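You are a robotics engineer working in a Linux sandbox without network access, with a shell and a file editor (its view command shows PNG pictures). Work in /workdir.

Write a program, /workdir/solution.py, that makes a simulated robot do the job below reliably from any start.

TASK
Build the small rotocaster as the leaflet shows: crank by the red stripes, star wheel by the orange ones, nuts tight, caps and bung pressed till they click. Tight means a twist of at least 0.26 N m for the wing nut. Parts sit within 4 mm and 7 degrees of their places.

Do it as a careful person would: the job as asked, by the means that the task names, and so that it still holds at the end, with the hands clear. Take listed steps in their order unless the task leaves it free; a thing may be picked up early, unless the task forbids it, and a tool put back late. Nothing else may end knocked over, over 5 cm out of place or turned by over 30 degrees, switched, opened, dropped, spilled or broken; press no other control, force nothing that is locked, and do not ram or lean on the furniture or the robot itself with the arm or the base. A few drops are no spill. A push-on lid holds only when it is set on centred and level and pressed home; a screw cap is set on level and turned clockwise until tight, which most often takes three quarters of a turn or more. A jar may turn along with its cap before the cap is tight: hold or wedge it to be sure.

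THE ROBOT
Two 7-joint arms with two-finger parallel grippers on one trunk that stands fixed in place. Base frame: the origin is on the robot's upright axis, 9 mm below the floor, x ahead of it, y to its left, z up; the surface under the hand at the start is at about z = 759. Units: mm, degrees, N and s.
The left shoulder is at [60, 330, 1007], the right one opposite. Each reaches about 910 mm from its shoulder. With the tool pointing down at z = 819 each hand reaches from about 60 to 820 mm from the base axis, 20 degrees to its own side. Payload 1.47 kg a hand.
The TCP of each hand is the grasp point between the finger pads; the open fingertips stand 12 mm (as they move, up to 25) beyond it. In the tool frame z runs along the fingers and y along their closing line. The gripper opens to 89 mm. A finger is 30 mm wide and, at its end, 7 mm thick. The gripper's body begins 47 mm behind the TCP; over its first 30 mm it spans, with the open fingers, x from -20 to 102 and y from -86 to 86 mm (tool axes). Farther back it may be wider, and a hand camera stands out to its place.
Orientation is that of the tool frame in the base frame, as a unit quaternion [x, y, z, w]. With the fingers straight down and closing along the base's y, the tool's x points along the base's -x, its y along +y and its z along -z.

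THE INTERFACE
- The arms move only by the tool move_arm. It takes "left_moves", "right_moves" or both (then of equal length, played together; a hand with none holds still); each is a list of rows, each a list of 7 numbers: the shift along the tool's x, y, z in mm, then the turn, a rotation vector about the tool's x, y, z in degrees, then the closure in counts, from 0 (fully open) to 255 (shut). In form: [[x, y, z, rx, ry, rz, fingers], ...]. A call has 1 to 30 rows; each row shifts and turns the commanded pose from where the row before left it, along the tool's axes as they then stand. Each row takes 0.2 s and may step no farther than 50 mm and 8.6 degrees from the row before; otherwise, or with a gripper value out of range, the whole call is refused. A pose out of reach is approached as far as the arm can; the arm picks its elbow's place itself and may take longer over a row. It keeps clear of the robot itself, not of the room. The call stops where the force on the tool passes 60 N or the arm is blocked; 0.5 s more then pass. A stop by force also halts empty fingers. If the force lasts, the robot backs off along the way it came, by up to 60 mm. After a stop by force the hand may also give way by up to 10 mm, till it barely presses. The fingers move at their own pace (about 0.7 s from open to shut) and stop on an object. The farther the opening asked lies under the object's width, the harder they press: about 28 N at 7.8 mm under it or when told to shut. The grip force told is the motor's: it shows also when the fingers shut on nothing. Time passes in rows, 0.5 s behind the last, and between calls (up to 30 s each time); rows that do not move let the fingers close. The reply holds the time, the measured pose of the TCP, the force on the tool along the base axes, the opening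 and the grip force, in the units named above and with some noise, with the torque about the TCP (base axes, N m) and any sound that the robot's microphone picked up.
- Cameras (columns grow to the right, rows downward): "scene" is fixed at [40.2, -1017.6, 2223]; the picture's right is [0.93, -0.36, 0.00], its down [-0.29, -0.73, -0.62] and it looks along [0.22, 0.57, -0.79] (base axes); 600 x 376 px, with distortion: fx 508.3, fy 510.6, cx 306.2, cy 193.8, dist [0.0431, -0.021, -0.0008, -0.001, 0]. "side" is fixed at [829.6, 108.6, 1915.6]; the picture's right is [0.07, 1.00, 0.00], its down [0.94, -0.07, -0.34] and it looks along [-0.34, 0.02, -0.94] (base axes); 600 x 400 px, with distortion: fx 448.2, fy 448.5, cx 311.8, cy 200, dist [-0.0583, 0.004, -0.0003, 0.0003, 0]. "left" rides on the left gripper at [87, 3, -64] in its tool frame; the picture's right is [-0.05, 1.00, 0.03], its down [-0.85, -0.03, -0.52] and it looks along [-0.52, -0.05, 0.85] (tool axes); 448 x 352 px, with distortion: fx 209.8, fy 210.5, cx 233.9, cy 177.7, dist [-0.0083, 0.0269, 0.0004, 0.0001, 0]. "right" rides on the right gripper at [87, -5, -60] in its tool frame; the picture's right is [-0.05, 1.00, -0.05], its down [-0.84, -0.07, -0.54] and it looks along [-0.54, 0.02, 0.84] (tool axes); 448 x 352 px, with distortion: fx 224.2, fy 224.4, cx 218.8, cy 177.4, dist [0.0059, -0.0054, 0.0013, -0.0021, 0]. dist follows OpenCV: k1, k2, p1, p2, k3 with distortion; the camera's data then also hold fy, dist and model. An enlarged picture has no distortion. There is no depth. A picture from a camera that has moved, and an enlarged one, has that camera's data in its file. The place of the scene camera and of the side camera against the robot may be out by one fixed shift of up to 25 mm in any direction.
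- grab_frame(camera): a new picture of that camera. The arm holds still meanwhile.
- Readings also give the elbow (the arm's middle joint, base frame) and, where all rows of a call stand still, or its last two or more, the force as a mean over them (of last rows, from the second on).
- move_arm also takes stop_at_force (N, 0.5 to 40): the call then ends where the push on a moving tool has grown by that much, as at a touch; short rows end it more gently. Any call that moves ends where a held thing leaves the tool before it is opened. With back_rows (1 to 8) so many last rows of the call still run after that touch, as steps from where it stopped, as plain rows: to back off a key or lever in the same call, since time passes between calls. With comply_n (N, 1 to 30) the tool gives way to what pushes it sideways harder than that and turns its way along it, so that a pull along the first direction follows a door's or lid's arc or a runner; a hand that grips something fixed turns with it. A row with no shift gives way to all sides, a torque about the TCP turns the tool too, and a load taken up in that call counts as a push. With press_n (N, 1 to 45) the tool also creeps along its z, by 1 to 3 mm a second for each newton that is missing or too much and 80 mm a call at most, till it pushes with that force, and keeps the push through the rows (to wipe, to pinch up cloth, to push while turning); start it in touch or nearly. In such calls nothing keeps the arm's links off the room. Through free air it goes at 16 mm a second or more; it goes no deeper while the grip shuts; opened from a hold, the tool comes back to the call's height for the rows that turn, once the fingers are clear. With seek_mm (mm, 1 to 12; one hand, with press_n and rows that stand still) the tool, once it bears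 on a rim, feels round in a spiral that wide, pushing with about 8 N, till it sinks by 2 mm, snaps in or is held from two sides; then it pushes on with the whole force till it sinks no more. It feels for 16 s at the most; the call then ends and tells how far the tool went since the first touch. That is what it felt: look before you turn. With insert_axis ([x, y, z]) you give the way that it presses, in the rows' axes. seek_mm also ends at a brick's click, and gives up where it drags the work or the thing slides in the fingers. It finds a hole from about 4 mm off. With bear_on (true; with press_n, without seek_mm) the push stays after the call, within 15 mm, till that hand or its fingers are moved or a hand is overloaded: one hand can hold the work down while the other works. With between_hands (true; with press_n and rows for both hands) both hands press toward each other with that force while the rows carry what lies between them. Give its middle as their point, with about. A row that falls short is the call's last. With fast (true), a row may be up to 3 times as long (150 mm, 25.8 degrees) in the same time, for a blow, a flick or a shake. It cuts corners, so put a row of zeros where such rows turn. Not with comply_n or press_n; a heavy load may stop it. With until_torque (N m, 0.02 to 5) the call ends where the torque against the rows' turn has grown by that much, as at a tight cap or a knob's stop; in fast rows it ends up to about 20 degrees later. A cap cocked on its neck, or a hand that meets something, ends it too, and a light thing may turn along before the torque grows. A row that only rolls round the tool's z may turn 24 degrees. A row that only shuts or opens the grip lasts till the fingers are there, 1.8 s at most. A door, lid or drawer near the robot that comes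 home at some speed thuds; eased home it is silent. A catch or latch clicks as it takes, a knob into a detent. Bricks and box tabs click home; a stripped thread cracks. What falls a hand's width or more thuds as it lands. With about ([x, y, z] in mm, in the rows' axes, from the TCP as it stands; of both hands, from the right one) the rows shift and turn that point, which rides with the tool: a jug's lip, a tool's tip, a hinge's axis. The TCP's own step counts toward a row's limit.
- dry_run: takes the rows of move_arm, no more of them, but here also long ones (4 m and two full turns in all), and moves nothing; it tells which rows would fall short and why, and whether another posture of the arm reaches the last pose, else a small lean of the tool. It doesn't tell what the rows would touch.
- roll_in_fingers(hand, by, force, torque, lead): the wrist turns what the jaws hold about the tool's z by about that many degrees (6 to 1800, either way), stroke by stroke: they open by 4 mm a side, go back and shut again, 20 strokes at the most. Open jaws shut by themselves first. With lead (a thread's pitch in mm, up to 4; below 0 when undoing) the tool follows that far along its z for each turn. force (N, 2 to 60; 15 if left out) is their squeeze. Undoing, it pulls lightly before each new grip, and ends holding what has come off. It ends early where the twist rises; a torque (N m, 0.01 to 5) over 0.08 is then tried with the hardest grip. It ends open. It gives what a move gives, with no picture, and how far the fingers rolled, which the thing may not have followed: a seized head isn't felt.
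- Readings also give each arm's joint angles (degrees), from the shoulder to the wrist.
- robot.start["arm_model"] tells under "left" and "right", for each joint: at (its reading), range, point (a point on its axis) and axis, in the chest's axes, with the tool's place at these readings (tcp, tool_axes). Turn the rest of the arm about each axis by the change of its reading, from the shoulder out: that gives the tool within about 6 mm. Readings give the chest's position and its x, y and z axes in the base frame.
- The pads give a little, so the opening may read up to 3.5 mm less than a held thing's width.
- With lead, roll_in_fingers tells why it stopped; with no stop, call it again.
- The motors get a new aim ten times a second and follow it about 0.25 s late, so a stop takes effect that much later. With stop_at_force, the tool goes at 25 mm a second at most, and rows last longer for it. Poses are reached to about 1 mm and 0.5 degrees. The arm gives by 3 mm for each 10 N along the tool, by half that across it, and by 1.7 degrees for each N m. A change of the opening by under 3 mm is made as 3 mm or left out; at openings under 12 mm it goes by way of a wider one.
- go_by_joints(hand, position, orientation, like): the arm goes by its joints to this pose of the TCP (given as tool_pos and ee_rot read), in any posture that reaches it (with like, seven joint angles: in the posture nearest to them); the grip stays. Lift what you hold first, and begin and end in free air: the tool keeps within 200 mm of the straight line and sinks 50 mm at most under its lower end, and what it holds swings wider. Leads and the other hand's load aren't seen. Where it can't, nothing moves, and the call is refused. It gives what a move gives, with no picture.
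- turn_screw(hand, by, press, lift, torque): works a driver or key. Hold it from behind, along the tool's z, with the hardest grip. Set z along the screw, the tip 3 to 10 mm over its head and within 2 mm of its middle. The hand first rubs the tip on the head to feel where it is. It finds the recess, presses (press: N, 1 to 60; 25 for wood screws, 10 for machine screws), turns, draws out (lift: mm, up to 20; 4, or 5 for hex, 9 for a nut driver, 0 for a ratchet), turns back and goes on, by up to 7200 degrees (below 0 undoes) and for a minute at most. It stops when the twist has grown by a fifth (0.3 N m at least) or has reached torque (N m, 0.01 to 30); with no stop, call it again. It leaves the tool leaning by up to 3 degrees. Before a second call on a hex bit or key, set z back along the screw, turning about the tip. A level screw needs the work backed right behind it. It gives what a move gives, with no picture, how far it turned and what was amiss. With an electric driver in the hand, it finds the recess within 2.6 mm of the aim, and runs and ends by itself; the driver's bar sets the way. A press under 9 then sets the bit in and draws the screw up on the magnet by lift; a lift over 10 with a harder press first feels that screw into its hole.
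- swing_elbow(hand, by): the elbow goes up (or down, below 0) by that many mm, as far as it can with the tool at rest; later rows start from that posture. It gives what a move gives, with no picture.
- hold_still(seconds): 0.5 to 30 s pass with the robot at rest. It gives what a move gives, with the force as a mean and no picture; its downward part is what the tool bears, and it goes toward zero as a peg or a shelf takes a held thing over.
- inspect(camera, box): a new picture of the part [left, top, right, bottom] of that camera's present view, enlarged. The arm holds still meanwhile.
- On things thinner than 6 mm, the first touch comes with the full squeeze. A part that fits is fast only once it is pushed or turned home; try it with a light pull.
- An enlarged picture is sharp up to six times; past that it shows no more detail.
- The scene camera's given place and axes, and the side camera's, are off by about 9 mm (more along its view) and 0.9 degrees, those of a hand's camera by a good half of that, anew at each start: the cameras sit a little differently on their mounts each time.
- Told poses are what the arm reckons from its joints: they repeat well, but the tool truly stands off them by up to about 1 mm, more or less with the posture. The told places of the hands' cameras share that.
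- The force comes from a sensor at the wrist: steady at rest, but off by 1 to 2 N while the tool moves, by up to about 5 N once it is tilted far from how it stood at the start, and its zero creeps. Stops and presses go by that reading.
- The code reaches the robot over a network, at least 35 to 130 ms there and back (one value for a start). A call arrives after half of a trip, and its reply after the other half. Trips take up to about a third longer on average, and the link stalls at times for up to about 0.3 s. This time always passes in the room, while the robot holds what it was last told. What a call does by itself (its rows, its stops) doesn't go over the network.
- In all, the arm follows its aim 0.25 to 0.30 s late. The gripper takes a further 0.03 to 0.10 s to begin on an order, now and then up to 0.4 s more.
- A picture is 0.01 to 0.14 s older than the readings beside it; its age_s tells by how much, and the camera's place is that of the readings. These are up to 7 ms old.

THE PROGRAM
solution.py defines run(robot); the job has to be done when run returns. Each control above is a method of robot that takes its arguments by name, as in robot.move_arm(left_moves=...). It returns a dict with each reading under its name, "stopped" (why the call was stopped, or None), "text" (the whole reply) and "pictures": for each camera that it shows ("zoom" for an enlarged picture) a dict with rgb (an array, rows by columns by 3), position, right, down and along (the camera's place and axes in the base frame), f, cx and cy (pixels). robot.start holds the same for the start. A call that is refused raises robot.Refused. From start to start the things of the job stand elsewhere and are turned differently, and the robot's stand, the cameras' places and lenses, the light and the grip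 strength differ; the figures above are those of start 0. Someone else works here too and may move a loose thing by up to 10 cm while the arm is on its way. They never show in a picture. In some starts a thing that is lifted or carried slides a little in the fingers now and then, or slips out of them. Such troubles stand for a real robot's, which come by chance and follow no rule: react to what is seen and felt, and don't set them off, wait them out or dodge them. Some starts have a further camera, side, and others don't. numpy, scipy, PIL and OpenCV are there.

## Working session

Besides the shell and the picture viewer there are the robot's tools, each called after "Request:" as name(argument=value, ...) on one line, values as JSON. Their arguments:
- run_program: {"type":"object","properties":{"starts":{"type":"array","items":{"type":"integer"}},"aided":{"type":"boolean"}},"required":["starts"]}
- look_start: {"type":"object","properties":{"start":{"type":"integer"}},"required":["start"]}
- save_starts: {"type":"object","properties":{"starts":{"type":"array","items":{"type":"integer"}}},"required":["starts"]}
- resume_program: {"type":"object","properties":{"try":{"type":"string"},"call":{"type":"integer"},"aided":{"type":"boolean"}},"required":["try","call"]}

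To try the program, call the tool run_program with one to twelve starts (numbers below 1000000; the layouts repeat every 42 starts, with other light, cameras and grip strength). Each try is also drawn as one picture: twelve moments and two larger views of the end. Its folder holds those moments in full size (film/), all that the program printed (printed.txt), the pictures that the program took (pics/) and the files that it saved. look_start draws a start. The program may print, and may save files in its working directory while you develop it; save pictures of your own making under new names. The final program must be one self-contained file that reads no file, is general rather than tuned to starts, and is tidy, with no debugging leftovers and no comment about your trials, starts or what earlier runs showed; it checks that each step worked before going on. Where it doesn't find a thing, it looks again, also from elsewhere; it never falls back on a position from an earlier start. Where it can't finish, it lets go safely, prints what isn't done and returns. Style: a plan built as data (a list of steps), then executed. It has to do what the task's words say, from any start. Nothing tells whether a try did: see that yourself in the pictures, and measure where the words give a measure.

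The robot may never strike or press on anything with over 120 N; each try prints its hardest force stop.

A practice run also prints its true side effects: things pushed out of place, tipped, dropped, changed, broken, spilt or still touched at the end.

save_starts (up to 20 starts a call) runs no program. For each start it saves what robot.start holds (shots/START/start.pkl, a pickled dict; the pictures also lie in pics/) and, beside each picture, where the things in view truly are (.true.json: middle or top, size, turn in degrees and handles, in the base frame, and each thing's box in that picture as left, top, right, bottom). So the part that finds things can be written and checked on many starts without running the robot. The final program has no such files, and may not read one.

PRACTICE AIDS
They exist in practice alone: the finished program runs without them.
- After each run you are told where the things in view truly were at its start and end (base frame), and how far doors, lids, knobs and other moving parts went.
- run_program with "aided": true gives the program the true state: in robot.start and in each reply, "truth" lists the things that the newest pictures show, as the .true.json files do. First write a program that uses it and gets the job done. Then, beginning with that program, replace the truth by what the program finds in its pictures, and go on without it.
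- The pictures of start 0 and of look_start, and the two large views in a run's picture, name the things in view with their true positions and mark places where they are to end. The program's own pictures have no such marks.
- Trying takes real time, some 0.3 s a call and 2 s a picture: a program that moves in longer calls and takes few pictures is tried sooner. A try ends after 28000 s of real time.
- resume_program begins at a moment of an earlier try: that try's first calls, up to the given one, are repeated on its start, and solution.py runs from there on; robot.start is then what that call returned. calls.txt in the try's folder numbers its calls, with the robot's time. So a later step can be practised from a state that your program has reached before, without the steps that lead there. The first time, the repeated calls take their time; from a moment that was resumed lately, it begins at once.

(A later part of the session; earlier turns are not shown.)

```bash
cd /workdir && ls -la . src dev runs 2>/dev/null | head -100 && wc -l src/*.py && cat src/a_geometry.py src/b_parts.py
```

```text
.:
total 108
drwxr-xr-x  8 agent agent  4096 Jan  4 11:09 .
drwxr-xr-x 22 root  root   4096 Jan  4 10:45 ..
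drwxr-xr-x  2 agent agent  4096 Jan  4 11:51 dev
drwxr-xr-x  2 agent agent  4096 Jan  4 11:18 pics
drwxr-xr-x 18 agent agent  4096 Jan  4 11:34 runs
drwxr-xr-x 22 agent agent  4096 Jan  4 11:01 shots
-rw-r--r--  1 agent agent 71401 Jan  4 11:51 solution.py
drwxr-xr-x  2 agent agent  4096 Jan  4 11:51 src
drwxr-xr-x  3 agent agent  4096 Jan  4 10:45 start0

dev:
total 6180
drwxr-xr-x 2 agent agent    4096 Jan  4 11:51 .
drwxr-xr-x 8 agent agent    4096 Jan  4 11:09 ..
-rw-r--r-- 1 agent agent     298 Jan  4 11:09 build.py
-rw-r--r-- 1 agent agent    3052 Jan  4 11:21 cols.py
-rw-r--r-- 1 agent agent    3334 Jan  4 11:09 dimfit.py
-rw-r--r-- 1 agent agent    1463 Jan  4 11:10 fit_board.py
-rw-r--r-- 1 agent agent    4960 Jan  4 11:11 fit_parts.py
-rw-r--r-- 1 agent agent 6175723 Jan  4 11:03 leaf.png
-rw-r--r-- 1 agent agent    1945 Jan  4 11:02 lib0.py
-rw-r--r-- 1 agent agent    1443 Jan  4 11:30 log.py
-rw-r--r-- 1 agent agent     829 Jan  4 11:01 mont.py
-rw-r--r-- 1 agent agent     457 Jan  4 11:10 mount0.pkl
-rw-r--r-- 1 agent agent    2737 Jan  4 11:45 off.py
-rw-r--r-- 1 agent agent    1024 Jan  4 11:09 ortho.py
-rw-r--r-- 1 agent agent    1752 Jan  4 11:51 plan_all.py
-rw-r--r-- 1 agent agent   71401 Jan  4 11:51 sol.py
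-rw-r--r-- 1 agent agent    1059 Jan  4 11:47 sv.py
-rw-r--r-- 1 agent agent     672 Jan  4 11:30 t_survey.py
-rw-r--r-- 1 agent agent    2086 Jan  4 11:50 tmp.py
-rw-r--r-- 1 agent agent    1409 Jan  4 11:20 tmp2.py

runs:
total 72
drwxr-xr-x 18 agent agent 4096 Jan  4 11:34 .
drwxr-xr-x  8 agent agent 4096 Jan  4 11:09 ..
drwxr-xr-x  4 agent agent 4096 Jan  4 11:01 002_start0
drwxr-xr-x  4 agent agent 4096 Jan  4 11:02 003_start0
drwxr-xr-x  4 agent agent 4096 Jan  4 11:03 004_start0
drwxr-xr-x  4 agent agent 4096 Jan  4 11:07 005_start0
drwxr-xr-x  4 agent agent 4096 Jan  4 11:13 006_start0
drwxr-xr-x  4 agent agent 4096 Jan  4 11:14 007_start0
drwxr-xr-x  4 agent agent 4096 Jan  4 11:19 008_start1
drwxr-xr-x  4 agent agent 4096 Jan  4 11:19 008_start13
drwxr-xr-x  4 agent agent 4096 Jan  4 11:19 008_start2
drwxr-xr-x  4 agent agent 4096 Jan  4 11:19 008_start7
drwxr-xr-x  4 agent agent 4096 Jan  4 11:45 009_start0
drwxr-xr-x  4 agent agent 4096 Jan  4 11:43 009_start1
drwxr-xr-x  4 agent agent 4096 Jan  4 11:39 009_start13
drwxr-xr-x  4 agent agent 4096 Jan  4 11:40 009_start3
drwxr-xr-x  4 agent agent 4096 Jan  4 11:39 009_start4
drwxr-xr-x  4 agent agent 4096 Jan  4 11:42 009_start5

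src:
total 100
drwxr-xr-x 2 agent agent  4096 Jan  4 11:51 .
drwxr-xr-x 8 agent agent  4096 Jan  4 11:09 ..
-rw-r--r-- 1 agent agent  9132 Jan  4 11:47 a_geometry.py
-rw-r--r-- 1 agent agent  6307 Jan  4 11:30 b_parts.py
-rw-r--r-- 1 agent agent 10287 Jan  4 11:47 c_vision.py
-rw-r--r-- 1 agent agent 10302 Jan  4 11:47 cc_spotting.py
-rw-r--r-- 1 agent agent 12317 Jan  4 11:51 d_arm.py
-rw-r--r-- 1 agent agent  5313 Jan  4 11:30 e_bench.py
-rw-r--r-- 1 agent agent  9659 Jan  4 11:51 f_survey.py
-rw-r--r-- 1 agent agent  6014 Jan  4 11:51 g_planning.py
-rw-r--r-- 1 agent agent  2054 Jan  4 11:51 i_plan.py
  227 src/a_geometry.py
  102 src/b_parts.py
  198 src/c_vision.py
  194 src/cc_spotting.py
  265 src/d_arm.py
  117 src/e_bench.py
  186 src/f_survey.py
  113 src/g_planning.py
   29 src/i_plan.py
 1431 total
import collections
import functools
import itertools

import cv2
import numpy as np
from scipy.optimize import least_squares
from scipy.spatial import cKDTree
from scipy.spatial.transform import Rotation

cv2.setNumThreads(1)

# ---------------------------------------------------------------------------
# Poses and solids (mm and degrees throughout)
# ---------------------------------------------------------------------------

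X, Y, Z = np.eye(3)
BEVEL = 0.15


def unit(v):
    v = np.asarray(v, float)
    return v / np.maximum(np.linalg.norm(v, axis=-1, keepdims=True), 1e-12)


def turn(rotvec):
    """Rotation matrix of a rotation vector given in degrees."""
    return cv2.Rodrigues(np.radians(np.asarray(rotvec, float)))[0]


def rotvec(R):
    return Rotation.from_matrix(R[:3, :3]).as_rotvec(degrees=True)


def angle(a, b):
    return np.degrees(np.arccos(np.clip(unit(a) @ unit(b), -1, 1)))


def heading(v):
    return np.degrees(np.arctan2(v[1], v[0]))


def wrap(degrees):
    return (degrees + 180) % 360 - 180


def pose(p=(0, 0, 0), R=np.eye(3)):
    T = np.eye(4)
    T[:3, :3], T[:3, 3] = R, p
    return T


def inverse(T):
    return pose(-T[:3, 3] @ T[:3, :3], T[:3, :3].T)


def carry(T, points):
    """Points of frame T in the frame that T is given in."""
    return np.asarray(points) @ T[:3, :3].T + T[:3, 3]


def shifted(T, v):
    return pose(T[:3, 3] + v, T[:3, :3])


def nudged(T, twist):
    """T after a shift and a turn about its own origin, both along the outer axes."""
    return pose(T[:3, 3] + twist[:3], turn(twist[3:]) @ T[:3, :3])


def twist_between(A, B):
    return np.r_[B[:3, 3] - A[:3, 3], rotvec(B[:3, :3] @ A[:3, :3].T)]


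class Solid:
    """A convex body between two matching outlines, less its convex holes."""

    def __init__(self, first, second, colour=None, holes=(), smooth=False):
        self.first, self.second = np.array(first, float), np.array(second, float)
        self.colour, self.holes, self.smooth = colour, holes, smooth
        a, b = self.first, self.second
        self.vertices = np.vstack([a, b])
        self.middle = self.vertices.mean(0)
        self.radius = np.linalg.norm(self.vertices - self.middle, axis=1).max()
        end = np.cross(a[1] - a[0], a[2] - a[1])
        normals = unit(np.vstack([np.cross(np.roll(a, -1, 0) - a, b - a), end, end]))
        anchors = np.vstack([a, a[0], b[0]])
        self.normals = normals * np.sign(((anchors - self.middle) * normals).sum(1))[:, None]
        self.offsets = (self.normals * anchors).sum(1)

    def scaled(self, k):
        return Solid(self.first * k, self.second * k, self.colour,
                     [hole.scaled(k) for hole in self.holes], self.smooth)

    def moved(self, T):
        return Solid(carry(T, self.first), carry(T, self.second), self.colour,
                     [hole.moved(T) for hole in self.holes], self.smooth)

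    def edges(self):
        """Yields (start, end, normal of one face, normal of the other, is rounded off)."""
        a, b, n = self.first, self.second, len(self.first)
        for i in range(n):
            yield a[i], a[(i + 1) % n], self.normals[i], self.normals[n], False
            yield b[i], b[(i + 1) % n], self.normals[i], self.normals[n + 1], False
            yield a[i], b[i], self.normals[i], self.normals[(i - 1) % n], self.smooth
        for hole in self.holes:
            for start, end, wall, mouth, _ in list(hole.edges()):
                if abs(self.outside((start + end) / 2)) < 1e-3:
                    yield start, end, -wall, mouth, False

    def outside(self, points):
        """About how far the points lie outside the body; holes count as filled."""
        return (points @ self.normals.T - self.offsets).max(-1)

    def contains(self, points):
        inside = self.outside(points) < 0
        for hole in self.holes:
            inside &= hole.outside(points) > 0
        return inside

    def crossing(self, points, rays):
        """Where points + t * rays enter and leave the body."""
        speed = rays @ self.normals.T
        speed[np.abs(speed) < 1e-9] = 1e-9
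        t = (self.offsets - points @ self.normals.T) / speed
        return np.where(speed < 0, t, -np.inf).max(1), np.where(speed > 0, t, np.inf).min(1)

    def hides(self, points, eye):
        """Which points can't be seen from the eye because of this body."""
        rays = eye - points
        length = np.linalg.norm(rays, axis=1)
        rays = rays / length[:, None]
        hidden = np.linalg.norm(np.cross(self.middle - points, rays), axis=1) < self.radius
        if hidden.any():
            points, rays = points[hidden], rays[hidden]
            enter, leave = self.crossing(points, rays)
            enter, leave = np.maximum(enter, 0), np.minimum(leave, length[hidden])
            through = leave - enter
            for hole in self.holes:
                a, b = hole.crossing(points, rays)
                through -= np.maximum(np.minimum(b, leave) - np.maximum(a, enter), 0)
            hidden[hidden] = through > 0.1
        return hidden


def prism(axis, outline, span, colour=None, holes=(), far_outline=None, smooth=False):
    """An outline in the two other coordinates, swept along "x", "y" or "z"."""
    far_outline = outline if far_outline is None else far_outline
    ends = [np.insert(np.array(o, float), "xyz".index(axis), at, axis=1)
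            for o, at in zip((outline, far_outline), span)]
    return Solid(*ends, colour, holes, smooth)


def rectangle(u, v):
    u, v = [(-w / 2, w / 2) if np.isscalar(w) else w for w in (u, v)]
    return [(u[0], v[0]), (u[1], v[0]), (u[1], v[1]), (u[0], v[1])]


def box(x, y, z, colour=None, holes=()):
    """Each extent is a (from, to) pair or a size centred on zero."""
    return prism("z", rectangle(x, y), (-z / 2, z / 2) if np.isscalar(z) else z, colour, holes)


def rod(axis, diameter, span, colour=None, at=(0, 0), holes=(), far_diameter=None):
    a = np.linspace(0, 2 * np.pi, 20, endpoint=False)
    circle = np.c_[np.cos(a), np.sin(a)] * 0.503
    return prism(axis, circle * diameter + at, span, colour, holes,
                 circle * (far_diameter or diameter) + at, smooth=True)


def mirrored(axis, *solids):
    flip = 1 - 2 * np.eye(3)["xyz".index(axis)]
    return list(solids) + [solid.scaled(flip) for solid in solids]


class Screen:
    """Solids that may stand in the way of a view."""

    def __init__(self, solids):
        self.solids = solids
        self.vertices = np.vstack([solid.vertices for solid in solids])
        ends = np.cumsum([len(solid.vertices) for solid in solids])
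        self.spans = [slice(end - len(solid.vertices), end) for solid, end in zip(solids, ends)]
        self.middle = (self.vertices.min(0) + self.vertices.max(0)) / 2
        self.radius = np.linalg.norm(self.vertices - self.middle, axis=1).max()

    def contains(self, points):
        return np.any([solid.contains(points) for solid in self.solids], axis=0)

    def hides(self, points, eye):
        return np.any([solid.hides(points, eye) for solid in self.solids], axis=0)


class Shape(Screen):
    """A thing made of solids, with points spread along its edges."""

    def __init__(self, solids, scale=1.0):
        super().__init__([solid.scaled(scale) for solid in solids])
        self.spacing = np.clip(self.radius / 25, 1.0, 3.0)
        self._sample_edges(self.spacing)
        self.skin = np.vstack([self.vertices, self.points[::2]])
        self.normals = np.vstack([solid.normals for solid in self.solids])
        self.offsets = np.concatenate([solid.offsets for solid in self.solids])
        self.first_planes = np.cumsum([0] + [len(solid.offsets) for solid in self.solids[:-1]])

    def outside(self, points):
        """About how far the nearest of the points is from the shape; holes count as filled."""
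        return np.maximum.reduceat(points @ self.normals.T - self.offsets, self.first_planes, axis=1).min()

    def _sample_edges(self, spacing):
        edges = [edge + (solid.colour,) for solid in self.solids for edge in solid.edges()]
        start, end, one, other, smooth, colour = map(np.array, zip(*edges))
        counts = np.ceil(np.linalg.norm(end - start, axis=1) / spacing - 0.25).astype(int)
        index = np.repeat(np.arange(len(edges)), counts)
        share = np.concatenate([(np.arange(n) + 0.5) / max(n, 1) for n in counts])
        points = start[index] + share[:, None] * (end - start)[index]
        one, other = one[index], other[index]
        across = unit(one - other) * 0.08
        free = ~(self.contains(points + across) | self.contains(points - across))
        index = index[free]
        self.index, self.share = index, share[free]
        self.points, self.tangents = points[free], unit(end - start)[index]
        self.sides = np.stack([one[free], other[free]], 1)
        self.smooth, self.colours = smooth[index], colour[index]
        outer = np.all([solid.outside(self.points + side * 0.05) > 0 for solid in self.solids
                        for side in self.sides.transpose(1, 0, 2)], axis=0)
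        self.points -= BEVEL * self.sides.sum(1) * (outer & ~self.smooth)[:, None]
# ---------------------------------------------------------------------------
# The kit, at its nominal size
# ---------------------------------------------------------------------------


def fork(floor, y, colour):
    """The two prongs of an open bearing."""
    outline = [(4.4, floor), (14, floor), (14, floor + 9), (6.4, floor + 9), (4.4, floor + 7)]
    return mirrored("x", prism("y", outline, y, colour))


def axles(axis, root, drive):
    """A frame's stub axles; the one toward `drive` (+1 or -1) has a collar and a square end."""
    def stub(diameter, start, end, sign=drive):
        return rod(axis, diameter, (sign * start, sign * end), "steel", at=(0, 18))

    square, tip = rectangle(8, (14, 22)), rectangle(5, (15.5, 20.5))
    start, shoulder, collar, plain_end = root
    return [stub(14, start, shoulder), stub(14, start, shoulder, -drive), stub(8, shoulder, collar),
            stub(8, shoulder, plain_end, -drive), stub(11, collar, collar + 4),
            prism(axis, square, (drive * (collar + 4), drive * (collar + 20)), "steel"),
            prism(axis, square, (drive * (collar + 20), drive * (collar + 22)), "steel", far_outline=tip)]


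SOLIDS = {
    "board": [
        box(339.8, 219.6, (3.4, 21), "wood",
            holes=[*mirrored("y", box(81, (49.6, 86.6), (11, 21))), rod("z", 14.5, (6, 21), at=(22, 0))]),
        *mirrored("x", box((73.8, 106.1), 202.3, (21, 25), "slate"),
                  box((111.3, 148.9), 95.4, (21, 43), "pale", holes=[box((122.4, 137.8), 60.7, (21, 43))])),
        box((152.2, 167.3), 212.3, (21, 21.3), "red"), box(120.6, (-106.4, -92), (21, 21.3), "orange")],
    "rack": [box(230, 90, (1, 27), "wood",
                 holes=[box((-55.3, -7), 15.3, (18, 27)), box((22, 38), 61.5, (8, 27)),
                        box((82, 98), 61.5, (8, 27))])],
    "peg": [rod("z", 12, (0, 1), "ochre", far_diameter=14), rod("z", 14, (1, 46), "ochre"),
            rod("z", 14, (46, 47), "ochre", far_diameter=12)],
    "rest": [box(80, 36, (0, 119), "green")],
    "upright": [
        prism("y", [(-30, 0), (30, 0), (30, 46), (14, 124), (-14, 124), (-30, 46)], (-7.5, 7.5), "pale"),
        box(28, 15, (124, 133), "pale"), *fork(133, (-7.5, 7.5), "pale")],
    "outer frame": [
        *mirrored("x", box((99.4, 113.6), 170.2, (0, 27.6), "pale")),
        *mirrored("y", box(198.8, (71.1, 85.1), (0, 13.8), "pale"), *fork(13.8, (71.1, 85.1), "white")),
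        box((100.3, 112.7), 166.4, (27.6, 27.9), "red"), *axles("x", (113.6, 120.8, 139, 141), 1)],
    "inner frame": [
        *mirrored("x", box((63.2, 75.2), 116.2, (0, 13.8), "pale"),
                  rod("z", 6, (13.8, 68), "steel", at=(50.2, 0))),
        *mirrored("y", box(126.4, (46.1, 58.2), (0, 25.6), "pale")),
        box(126.4, 68, (0, 13.8), "wood", holes=[box(71, 55.2, (6, 13.8))]),
        box(122.4, (-57.3, -47), (25.6, 25.9), "orange"), *axles("y", (58.2, 68.5, 87, 88), -1)],
    "crank": [box((0, 15.6), 17.8, 17.8, "red", holes=[prism("x", rectangle(8.4, 8.4), (0, 15.6))]),
              box((9, 15.6), (-61.4, -8.9), 17.8, "red"), rod("x", 17.8, (15.6, 52.8), "black", at=(-52, 0))],
    "star wheel": [
        box(18, 14, 18, "orange", holes=[prism("y", rectangle(8.5, 8.5), (-7, 7))]),
        *mirrored("x", *mirrored("z", prism("y", [(9, 4.8), (21.2, 17), (17, 21.2), (4.8, 9)], (-7, 7),
                                            "orange")))],
    "lower mould": [
        box(69.8, 53.8, (0, 21.8), "white", holes=[rod("z", 34.8, (8, 21.8))]),
        *mirrored("x", *mirrored("y", rod("z", 8.8, (21.8, 27), "white", at=(27, 19), far_diameter=5.3)))],
    "upper mould": [box(69.8, 53.8, (0, 21.8), "white",
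                        holes=[rod("z", 13, (14, 21.8)), rod("z", 34.8, (0, 14))])],
    "batten": [box(128, 32, (0, 10), "brown",
                   holes=[rod("z", 20.8, (0, 10)), *mirrored("x", rod("z", 7, (0, 10), at=(50.2, 0)))])],
    "wing nut": [
        rod("z", 19, (0, 2.2), "steel", holes=[rod("z", 6.4, (0, 2.2))]),
        rod("z", 13, (2.2, 10.8), "steel", holes=[rod("z", 6.4, (2.2, 10.8))]),
        *mirrored("x", prism("y", [(5, 2.8), (15.4, 8.6), (18.5, 18), (16, 21.4), (10.2, 21.4), (5, 10.7)],
                             (-1.6, 1.6), "steel"))],
    "bung": [rod("z", 12.6, (-6, 0), "yellow"), rod("z", 18, (0, 23.5), "yellow"),
             rod("z", 18, (23.5, 25.5), "yellow", far_diameter=14)],
}
SOLIDS.update({colour + " cap": [box(38.6, 14.2, (8, 19.8), colour),
                                 *mirrored("x", box((14.5, 19.3), 14.2, (0, 8), colour))]
               for colour in ("blue", "black")})
IN_RACK = [("upright", pose((x, 0, 8), turn(Z * 90))) for x in (30, 90)] + [("bung", pose((-90, 0, 27)))]
SOLIDS["full rack"] = SOLIDS["rack"] + [solid.moved(T) for name, T in IN_RACK for solid in SOLIDS[name]]
RACK_PLACES = IN_RACK + [("star wheel", pose((-31, 0, 39.2)))]
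LEAFLET = [prism("y", [(0, 0), (4, 0), (139, 290), (135, 290)], (-207, 207), "paper"),
           box((4, 188), 414, (0, 2), "paper")]

# For each kind of thing: how many there are, the colour it is spotted by, the turns that leave it
# unchanged, the axes that point up as it is laid out, and those that may do so after a fall.
ROUND = [turn(Z * a) for a in range(0, 360, 30)]
SINGLE, HALF_TURN = ROUND[:1], ROUND[::6]
BRICK = [A @ B for A in HALF_TURN for B in (np.eye(3), turn(X * 180))]
Kind = collections.namedtuple("Kind", "count colour symmetry ups odd_ups", defaults=([Z], []))
KINDS = {
    "outer frame": Kind(1, "red", SINGLE),
    "inner frame": Kind(1, "orange", SINGLE),
    "rest": Kind(2, "green", BRICK, [Z], [Y, X]),
    "upright": Kind(2, "pale", HALF_TURN, [Z], [Y]),
    "bung": Kind(1, "yellow", ROUND, [Z], [X, -Z]),
    "batten": Kind(1, "brown", BRICK, [Z], [Y]),
    "crank": Kind(1, "red", SINGLE, [Z, -Z]),
    "star wheel": Kind(1, "orange", [A @ turn(Y * a) for A in BRICK for a in (0, 90)], [Z, Y]),
    "upper mould": Kind(1, "white", HALF_TURN, [Z], [Y, X, -Z]),
    "lower mould": Kind(1, "white", HALF_TURN, [Z], [Y, X, -Z]),
    "peg": Kind(1, "ochre", [A @ B for A in ROUND for B in BRICK[:2]], [Z], [X]),
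    "blue cap": Kind(2, "blue", HALF_TURN, [Z, Y], [X, -Z]),
    "black cap": Kind(2, "black", HALF_TURN, [Z, Y], [X, -Z]),
    "wing nut": Kind(2, "steel", HALF_TURN, [Z], [unit([0, 1, -0.41])]),
}
```

```bash
cd /workdir && cat src/c_vision.py src/cc_spotting.py
```

```text
# ---------------------------------------------------------------------------
# Pictures, and fitting shapes to their edges
# ---------------------------------------------------------------------------


class View:
    """A picture without distortion; its camera sits at `mount` on something at `carrier`."""

    def __init__(self, picture, carrier=np.eye(4), mount=None):
        self.K = np.array([[picture["f"], 0, picture["cx"] - 0.5],
                           [0, picture.get("fy", picture["f"]), picture["cy"] - 0.5], [0, 0, 1]])
        self.rgb = np.asarray(picture["rgb"]).astype(np.float32)
        if "dist" in picture:
            self.rgb = cv2.undistort(self.rgb, self.K, np.array(picture["dist"], float))
        self.size = np.array(self.rgb.shape[1::-1])
        self.carrier, self.arm, self.screens, self.outlines = carrier, None, [], {}
        self.mount = inverse(carrier) @ camera_pose(picture) if mount is None else mount
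        self.light = cv2.GaussianBlur((self.rgb + 10) ** 2, (0, 0), 0.7)

    @property
    def pose(self):
        return self.carrier @ self.mount

    @property
    def eye(self):
        return self.pose[:3, 3]

    def palette(self):
        return Palette(self)

    def project(self, points, camera=None):
        p = carry(inverse(self.pose if camera is None else camera), points) @ self.K.T
        return p[..., :2] / np.maximum(p[..., 2:], 1.0)

    def shows(self, pixels, margin=0):
        return ((pixels >= margin) & (pixels <= self.size - 1 - margin)).all(-1)

    def rays(self, pixels):
        pixels = np.asarray(pixels, float)
        flat = (pixels - self.K[:2, 2]) / np.diag(self.K)[:2]
        return np.concatenate([flat, np.ones_like(flat[..., :1])], -1) @ self.pose[:3, :3].T

    def on_level(self, pixels, z):
        rays = self.rays(pixels)
        return self.eye + rays * (z - self.eye[2]) / np.minimum(rays[..., 2:], -1e-3)

    def grain(self, point):
        """How many mm a pixel covers at this point."""
        return max((point - self.eye) @ self.pose[:3, 2], 40) / self.K[0, 0]


def camera_pose(picture):
    axes = np.array([picture["right"], picture["down"], picture["along"]], float).T
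    return pose(picture["position"], Rotation.from_matrix(axes).as_matrix())


def sample(image, pixels):
    pixels = np.asarray(pixels, np.float32)
    flat = pixels.reshape(len(pixels), -1, 2)
    values = cv2.remap(image, flat, None, cv2.INTER_LINEAR, borderMode=cv2.BORDER_REPLICATE)
    return values.reshape(pixels.shape[:-1] + image.shape[2:])


def unhidden(points, eye, screens):
    """Which points are in plain sight past the (shape, pose) pairs in screens."""
    free = np.ones(len(points), bool)
    for shape, T in screens:
        off_line = np.cross(carry(T, shape.middle) - eye, unit(points - eye))
        near = free & (np.linalg.norm(off_line, axis=1) < shape.radius)
        if near.any():
            back = inverse(T)
            free[near] = ~shape.hides(carry(back, points[near]), carry(back, eye))
    return free


def visible_edges(view, shape, T, screens=(), most=10000):
    """Edge points that the view should show: indices, pixels, outward normals, is on the outline."""
    eye = carry(inverse(T), view.eye)
    facing = np.einsum("nkj,nj->nk", shape.sides, unit(eye - shape.points))
    outline = (facing.max(1) > 0) & (facing.min(1) <= 0)
    points = carry(T, shape.points)
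    pixels = view.project(points)
    crease = ~shape.smooth & (facing.min(1) > 0.12)
    index = np.flatnonzero((outline | crease) & view.shows(pixels, 3))
    index = index[::len(index) // most + 1]
    lifted = carry(T, shape.points[index] + (BEVEL + 0.05) * shape.sides[index].sum(1))
    index = index[unhidden(lifted, view.eye, [(shape, T), *view.screens, *screens])]
    pixels = pixels[index]
    along = unit(view.project(carry(T, shape.points[index] + 0.1 * shape.tangents[index])) - pixels)
    normals = along[:, ::-1] * [1, -1]
    front = shape.sides[index, facing[index].argmax(1)]
    inward = np.cross(front, shape.tangents[index])
    inward *= -np.sign((inward * shape.sides[index].sum(1)).sum(1))[:, None]
    inside = view.project(carry(T, shape.points[index] + 0.1 * inward)) - pixels
    normals *= np.where((normals * inside).sum(1) > 0, -1, 1)[:, None]
    return index, pixels, normals, outline[index]


def edge_profiles(view, pixels, normals, steps):
    """How strong an edge lies at each inner step along the normals: in light, and in grey levels."""
    along = normals[:, None, None, ::-1] * [1, -1] * np.array([-2.5, -1, 1, 2.5])[:, None, None]
    strips = sample(view.light, pixels[:, None, None] + along + normals[:, None, None] * steps[:, None])
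    one, other = (strips[:, 0] + strips[:, 1]) / 2, (strips[:, 2] + strips[:, 3]) / 2
    agreement = np.einsum("nsc,nsc->ns", one[:, 2:] - one[:, :-2], other[:, 2:] - other[:, :-2])
    contrast = np.sqrt(np.maximum(agreement, 0))
    return contrast, contrast / (2 * np.sqrt((one + other)[:, 1:-1] @ np.full(3, 1 / 6)))


def find_edges(view, pixels, normals, reach):
    """For each pixel, how far along its normal the likeliest edge lies, and that edge's contrast."""
    if not len(pixels):
        return np.zeros((2, 0))
    steps = np.arange(-int(reach) - 2, int(reach) + 3)
    contrast, levels = edge_profiles(view, pixels, normals, steps)
    before, here, after = contrast[:, :-2], contrast[:, 1:-1], contrast[:, 2:]
    steps, levels = steps[2:-2], ((here >= before) & (here > after)) * levels[:, 1:-1]
    rows, best = np.arange(len(pixels)), (levels / (levels + 12) * np.exp(-(steps / reach) ** 2)).argmax(1)
    before, here, after = before[rows, best], here[rows, best], after[rows, best]
    fine = np.clip((after - before) / np.maximum(2 * (2 * here - before - after), 1e-6), -0.5, 0.5)
    return steps[best] + fine, levels[rows, best]


def edge_motions(view, shape, T, frame, screens, most):
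    """Visible edge pixels, their normals, and how far each moves per mm or degree that the frame moves."""
    index, pixels, normals, _ = visible_edges(view, shape, T, screens, most)
    points, axes = carry(T, shape.points[index]), frame[:3, :3].T[:, None]
    moves = np.concatenate([axes + 0 * points, np.radians(np.cross(axes, points - frame[:3, 3]))])
    return pixels, normals, ((view.project(points + moves * 1e-3) - pixels) * normals).sum(-1).T * 1e3


def rough_step(shape, T, views, frame, spread, screens, slack):
    """The move, in units of the spread, that brings the most edges onto edges up to `slack` mm away."""
    profiles, motions, half = [], [], 24
    for view in views:
        pixels, normals, motion = edge_motions(view, shape, T, frame, screens, 60 + 150 // len(views))
        if len(pixels):
            stride = max(slack / view.grain(carry(T, shape.middle)) / half, 0.6)
            levels = edge_profiles(view, pixels, normals, np.arange(-half - 1, half + 2) * stride)[1]
            profiles.append(levels / (levels + 12))
            motions.append(motion * spread / stride)
    best, random = np.zeros((1, 6)), np.random.default_rng(0)
    for width, blur in ((1, 4), (0.5, 3), (0.3, 2), (0.17, 1), (0.1, 1), (0.05, 0)) if profiles else ():
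        wide = cv2.blur(cv2.dilate(np.vstack(profiles), np.ones((1, blur | 1))), (2 * blur + 1, 1))
        trials = np.vstack([best, np.resize(best, (500, 6)) + random.normal(0, 0.6 * width, (500, 6))])
        at = np.clip(trials @ np.vstack(motions).T + half + 0.5, 0, 2 * half).astype(int)
        scores = wide[np.arange(len(wide)), at].mean(1) - 0.008 * (trials ** 2).sum(1)
        best = trials[np.argsort(-scores)[:15]]
    return best[0]


def fit(shape, T, views, spread, screens=(), slack=0.0, axes=np.eye(3), pivot=None):
    """The pose near T at which the shape's edges lie best on those in the pictures.

    spread tells how far it may be shifted along the axes and turned about them round the pivot;
    slack, in mm, how far to search for edges that may be more than a millimetre off.
    """
    frame = pose(carry(T, shape.middle) if pivot is None else pivot, axes)
    within, spread = inverse(frame) @ T, np.array(spread, float)
    views = [view for view in views if view.shows(view.project(carry(T, shape.skin))).any()]
    x = rough_step(shape, T, views, frame, spread, screens, slack) if slack else np.zeros(6)
    for reach in (1.5 + slack / 10, 1 + slack / 30, 0.6, None):
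        moved = frame @ nudged(np.eye(4), x * spread)
        T = moved @ within
        if reach is None or not views:
            return T
        rows = []
        for view in views:
            pixels, normals, motion = edge_motions(view, shape, T, moved, screens, 400)
            grain = view.grain(carry(T, shape.middle))
            noise, pixel_reach = np.hypot(0.35, 0.15 / grain), np.clip(reach / grain, 2, 20)
            offsets, contrast = find_edges(view, pixels, normals, pixel_reach)
            weights = np.clip((contrast - 2) / 10, 0, 1) * min(1, 40 / (len(pixels) + 1)) / noise ** 2
            rows.append(np.c_[motion * spread, offsets, weights, np.tile([2 * noise, pixel_reach], (len(pixels), 1))])
        J, (offsets, weights, finest, widest) = np.vstack(rows)[:, :6], np.vstack(rows)[:, 6:].T
        step = np.zeros(6)
        for k in range(1, 9):
            w = weights / (1 + ((J @ step - offsets) / np.maximum(finest, widest / k)) ** 2) ** 2
            step = np.linalg.solve(J.T @ (J * w[:, None]) + np.eye(6), J.T @ (w * offsets) - x)
        x = x + step


def on_table(slack, turning=5):
    """The spread of a thing that may have been pushed about, but lies as it lay."""
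    return [slack, slack, 0.5, 0.01, 0.01, turning]


def support(shape, T, views, screens=()):
    """The share of the shape's visible edges that the pictures do show in their place."""
    borne, total = 0.0, 3.0
    for view in views:
        _, pixels, normals, outline = visible_edges(view, shape, T, screens, 400)
        tolerance = np.hypot(0.9, 0.4 / view.grain(carry(T, shape.middle)))
        offsets, contrast = find_edges(view, pixels, normals, 2 * tolerance)
        weights = np.where(outline, 1.0, 0.5)
        borne += weights @ (np.clip((contrast - 1) / 3, 0, 1) / (1 + (offsets / tolerance) ** 4))
        total += weights.sum()
    return borne / total
# ---------------------------------------------------------------------------
# Spotting things by their colours
# ---------------------------------------------------------------------------

# As logarithms of ratios to the blue table: redness, blueness, their spread, least and most brightness.
COLOURS = {
    "table": (0, 0, 0.045, -0.45, 0.2), "blue": (-0.27, 0.3, 0.13, -1.3, 0.4),
    "green": (-0.38, -0.54, 0.18, -1.2, 0.6), "red": (0.9, -0.2, 0.18, -1, 0.5),
    "orange": (0.62, -0.8, 0.17, -0.7, 0.7), "brown": (0.55, -0.53, 0.14, -1, 0.2),
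    "ochre": (0.27, -0.8, 0.17, -0.8, 0.8), "yellow": (0.22, -1.1, 0.2, -0.8, 0.8),
    "wood": (0.24, -0.58, 0.15, -0.5, 0.8), "pale": (0.18, -0.32, 0.11, -0.3, 1.1),
    "white": (0.13, -0.2, 0.08, -0.1, 1.2), "paper": (0.17, -0.27, 0.14, -0.3, 1.2),
    "slate": (0.12, -0.19, 0.07, -0.6, 0.1), "black": (0.1, -0.14, 0.08, -2, -0.35),
    "steel": (0.1, -0.13, 0.09, 0.25, 1.5)}


def tints(rgb):
    """Each pixel's redness, blueness and brightness against the table's."""
    logs = np.log(cv2.GaussianBlur(rgb, (0, 0), 0.7) + 8)
    tint = np.dstack([logs[..., 0] - logs[..., 1], logs[..., 2] - logs[..., 1], logs.mean(-1)])
    blueness = tint[..., 1] - tint[..., 0]
    table = (blueness > 0.1) & (blueness < 0.55) & (tint[..., 2] > 3.9)
    if table.mean() < 0.03:
        return tint - [-0.12, 0.15, np.median(tint[..., 2]) - 0.4]
    for _ in range(2):
        tint -= np.median(tint[table], axis=0)
        table = (np.abs(tint) < [0.06, 0.06, 0.5]).all(-1)
    coarse = cv2.resize(np.dstack([tint * table[..., None], table]), None, None, 0.125, 0.125, cv2.INTER_AREA)
    local = cv2.resize(cv2.GaussianBlur(coarse, (0, 0), 5), table.shape[::-1])
    return tint - local[..., :3] / (local[..., 3:] + 0.02)


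class Palette(dict):
    """For each colour, how much every pixel of a view looks like it rather than like the table."""

    def __init__(self, view):
        self.tint, self.blank = tints(view.rgb), view.rgb.max(-1) == 0
        self.rival = self.likeness("table") + 0.12
        self.contrast = (np.array(np.gradient(np.sqrt(view.light), axis=(0, 1))) ** 2).sum((0, 3))
        table = cv2.erode(np.uint8(cv2.blur(self["table"], (7, 7)) > 0.6), np.ones((13, 13)))
        if table.any():
            paint(table, np.argwhere(table)[:, ::-1], 1)
        self.over_table = cv2.dilate(table, np.ones((11, 11))) > 0

    def likeness(self, colour):
        red, blue, spread, dark, bright = COLOURS[colour]
        redness, blueness, brightness = self.tint.transpose(2, 0, 1)
        beyond = (brightness - np.clip(brightness, dark, bright)) / 0.12
        return np.exp(-(((redness - red) ** 2 + (blueness - blue) ** 2) / spread ** 2 + beyond ** 2) / 2)

    def __missing__(self, colour):
        own = self.likeness(colour)
        self[colour] = (1.12 * own / (own + (0.12 if colour == "table" else self.rival))).astype(np.float32)
        return self[colour]


def hull(pixels):
    return cv2.convexHull(np.rint(pixels * 8).astype(np.int32))


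def paint(canvas, pixels, value):
    cv2.fillConvexPoly(canvas, hull(pixels), value, shift=3)


def covered(view, screens):
    """The pixels that show any of the screens."""
    canvas = np.zeros(view.size[::-1], np.uint8)
    for shape, T in screens:
        key = (shape, T.tobytes(), view.mount.tobytes())
        if key not in view.outlines:
            pixels = np.clip(view.project(carry(T, shape.vertices)), -5000, 5000)
            ahead = (carry(T, shape.vertices) - view.eye) @ view.pose[:3, 2] > 0
            view.outlines[key] = [hull(pixels[span]) for span in shape.spans if ahead[span].any()]
        for outline in view.outlines[key]:
            cv2.fillConvexPoly(canvas, outline, 1, shift=3)
    return cv2.dilate(canvas, np.ones((5, 5))) > 0


def blind(view, screens):
    """The pixels in which nothing new can be seen."""
    return covered(view, [*view.screens, *screens]) | view.palette.blank


class Matcher:
    """Compares drawings of a shape with the colours of a view whose pixels are `grain` mm wide."""
    BORDER, UNSEEN = 100, 0.3

    def __init__(self, view, shape, hidden, grain):
        zoom = np.clip(3 * grain / np.sqrt(shape.radius), 0.1, 1)
        self.view, self.shape, self.zoom = view, shape, zoom
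        self.colours = sorted({solid.colour for solid in shape.solids})
        maps = [view.palette[colour] for colour in self.colours]
        maps = [np.where(hidden, np.float32(self.UNSEEN), m) for m in maps + [np.max(maps, axis=0)]]
        self.maps = [np.pad(cv2.resize(m, None, None, zoom, zoom, cv2.INTER_AREA), self.BORDER,
                            constant_values=self.UNSEEN) for m in maps]

    def best(self, T, reach):
        """How well the shape can be made to match by moving it up to `reach` pixels, and its pose then."""
        points = carry(T, self.shape.vertices)
        pixels = (np.clip(self.view.project(points), -5000, 5000) + 0.5) * self.zoom - 0.5 + self.BORDER
        reach = int(reach * self.zoom)
        low = np.maximum(pixels.min(0) - 3, reach).astype(int)
        high = np.minimum(pixels.max(0) + 5, np.array(self.maps[0].shape[::-1]) - reach).astype(int)
        if (high - low < 3).any():
            return 0.0, T
        labels = np.zeros((high - low)[::-1] * 3, np.uint8)
        corners = (pixels - low) * 3 + 1
        for i in np.argsort(np.maximum.reduceat(points[:, 2], [span.start for span in self.shape.spans])):
            paint(labels, corners[self.shape.spans[i]], self.colours.index(self.shape.solids[i].colour) + 1)
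        labels = labels[1::3, 1::3]
        areas = [labels == i + 1 for i in range(len(self.colours))]
        weights = np.sqrt([area.sum() + 1e-6 for area in areas])
        areas.append((cv2.dilate(labels, np.ones((5, 5))) > 0) & (labels == 0))
        window = tuple(slice(a - reach, b + reach) for a, b in zip(low[::-1], high[::-1]))
        scores = sum(cv2.matchTemplate(m[window], np.float32(area * weight / max(area.sum(), 1)), cv2.TM_CCORR)
                     for m, area, weight in zip(self.maps, areas, [*weights / weights.sum(), -0.6]))
        _, score, _, at = cv2.minMaxLoc(scores)
        middle = carry(T, self.shape.middle)
        moved = self.view.on_level(self.view.project(middle) + (np.array(at) - reach) / self.zoom, middle[2])
        return score, shifted(T, moved - middle)


def blobs(view, colour, hidden):
    """Yields the centre, half the extent and the area, in pixels, of each patch of a colour."""
    mask = (view.palette[colour] > 0.5) & view.palette.over_table & ~hidden
    joined = cv2.morphologyEx(mask.astype(np.uint8), cv2.MORPH_CLOSE, np.ones((3, 3)))
    _, _, stats, centres = cv2.connectedComponentsWithStats(joined)
    for i in np.argsort(-stats[1:, 4])[:6] + 1:
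        yield centres[i], stats[i, 2:4].max() / 2, stats[i, 4]


def attitudes(up, symmetry, step):
    """The distinct ways, `step` degrees apart, in which a thing can lie with this axis up."""
    level = turn(X * 180) if up[2] < -0.99 else turn(unit(np.cross(up, Z)) * angle(up, Z))
    folds = sum(angle(R @ up, up) < 1 for R in symmetry)
    return [turn(Z * yaw) @ level for yaw in np.arange(0, 360 / folds if folds < 12 else 1, step)]


def explained(view, shape, T, hidden):
    """The share of the contrast within the shape's outline that its own edges account for."""
    pixels = visible_edges(view, shape, T)[1]
    rows, columns = np.nonzero(covered(view, [(shape, T)]) & ~hidden)
    if not len(rows) or not len(pixels):
        return 0.0
    near = 1.5 + shape.spacing / 2 / view.grain(carry(T, shape.middle))
    distances = cKDTree(pixels).query(np.c_[columns, rows], distance_upper_bound=near)[0]
    contrast = view.palette.contrast[rows, columns]
    return contrast @ (distances < near) / (contrast.sum() + 1e-6)


def merit(shape, T, views, screens):
    """From 0 to 1, how well the views bear out that the shape stands at T."""
    total, weights = 0.0, 0.15
    for view in views:
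        points = carry(T, shape.skin)
        pixels = view.project(points)
        pixels = pixels[view.shows(pixels)].astype(int)
        if len(pixels) > 0.2 * len(points):
            hidden = blind(view, screens)
            weight = ((~hidden[pixels[:, 1], pixels[:, 0]]).sum() / len(points)) ** 3
            colours = Matcher(view, shape, hidden, view.grain(points.mean(0))).best(T, 0)[0]
            edges = support(shape, T, [view], screens) * explained(view, shape, T, hidden)
            total, weights = total + weight * np.sqrt(max(colours, 0) * edges), weights + weight
    return total / weights


def spot(view, shape, kind, ups, levels, screens):
    """Yields (score, pose) for what may be this shape, lying at one of the levels with one of the axes up."""
    hidden = blind(view, screens)
    marks = np.vstack([solid.vertices for solid in shape.solids if solid.colour == kind.colour])
    mark, least_area = (marks.min(0) + marks.max(0)) / 2, np.prod(np.sort(np.ptp(marks, axis=0))[1:]) / 12
    for centre, extent, area in blobs(view, kind.colour, hidden):
        grain = view.grain(view.on_level(centre, levels[0]))
        if area * grain ** 2 < least_area:
            continue
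        matcher, trials = Matcher(view, shape, hidden, grain), []
        for floor, up in itertools.product(levels, ups):
            for R in attitudes(up, kind.symmetry, np.clip(800 / shape.radius, 6, 15)):
                height = floor - ((shape.vertices - mark) @ R[2]).min()
                T = pose(view.on_level(centre, height) - R @ mark, R)
                trials.append(matcher.best(T, min(extent, 60) + 0.3 * shape.radius / grain))
        least = max(0.2, max(score for score, _ in trials) - 0.15)
        yield from (trial for trial in trials if trial[0] > least)


def distinct(trials, shape, kind, most):
    """The poses of the best (score, pose) trials, leaving out near repeats and crowds at one place."""
    kept = []
    for _, T in sorted(trials, key=lambda trial: -trial[0]):
        near = [U for U in kept if np.linalg.norm(carry(T, shape.middle) - carry(U, shape.middle)) < shape.radius / 2]
        alike = any(np.trace(U[:3, :3].T @ T[:3, :3] @ R) > 2.8 for U in near for R in kind.symmetry)
        if len(kept) < most and len(near) < 4 and not alike:
            kept.append(T)
    return kept
```

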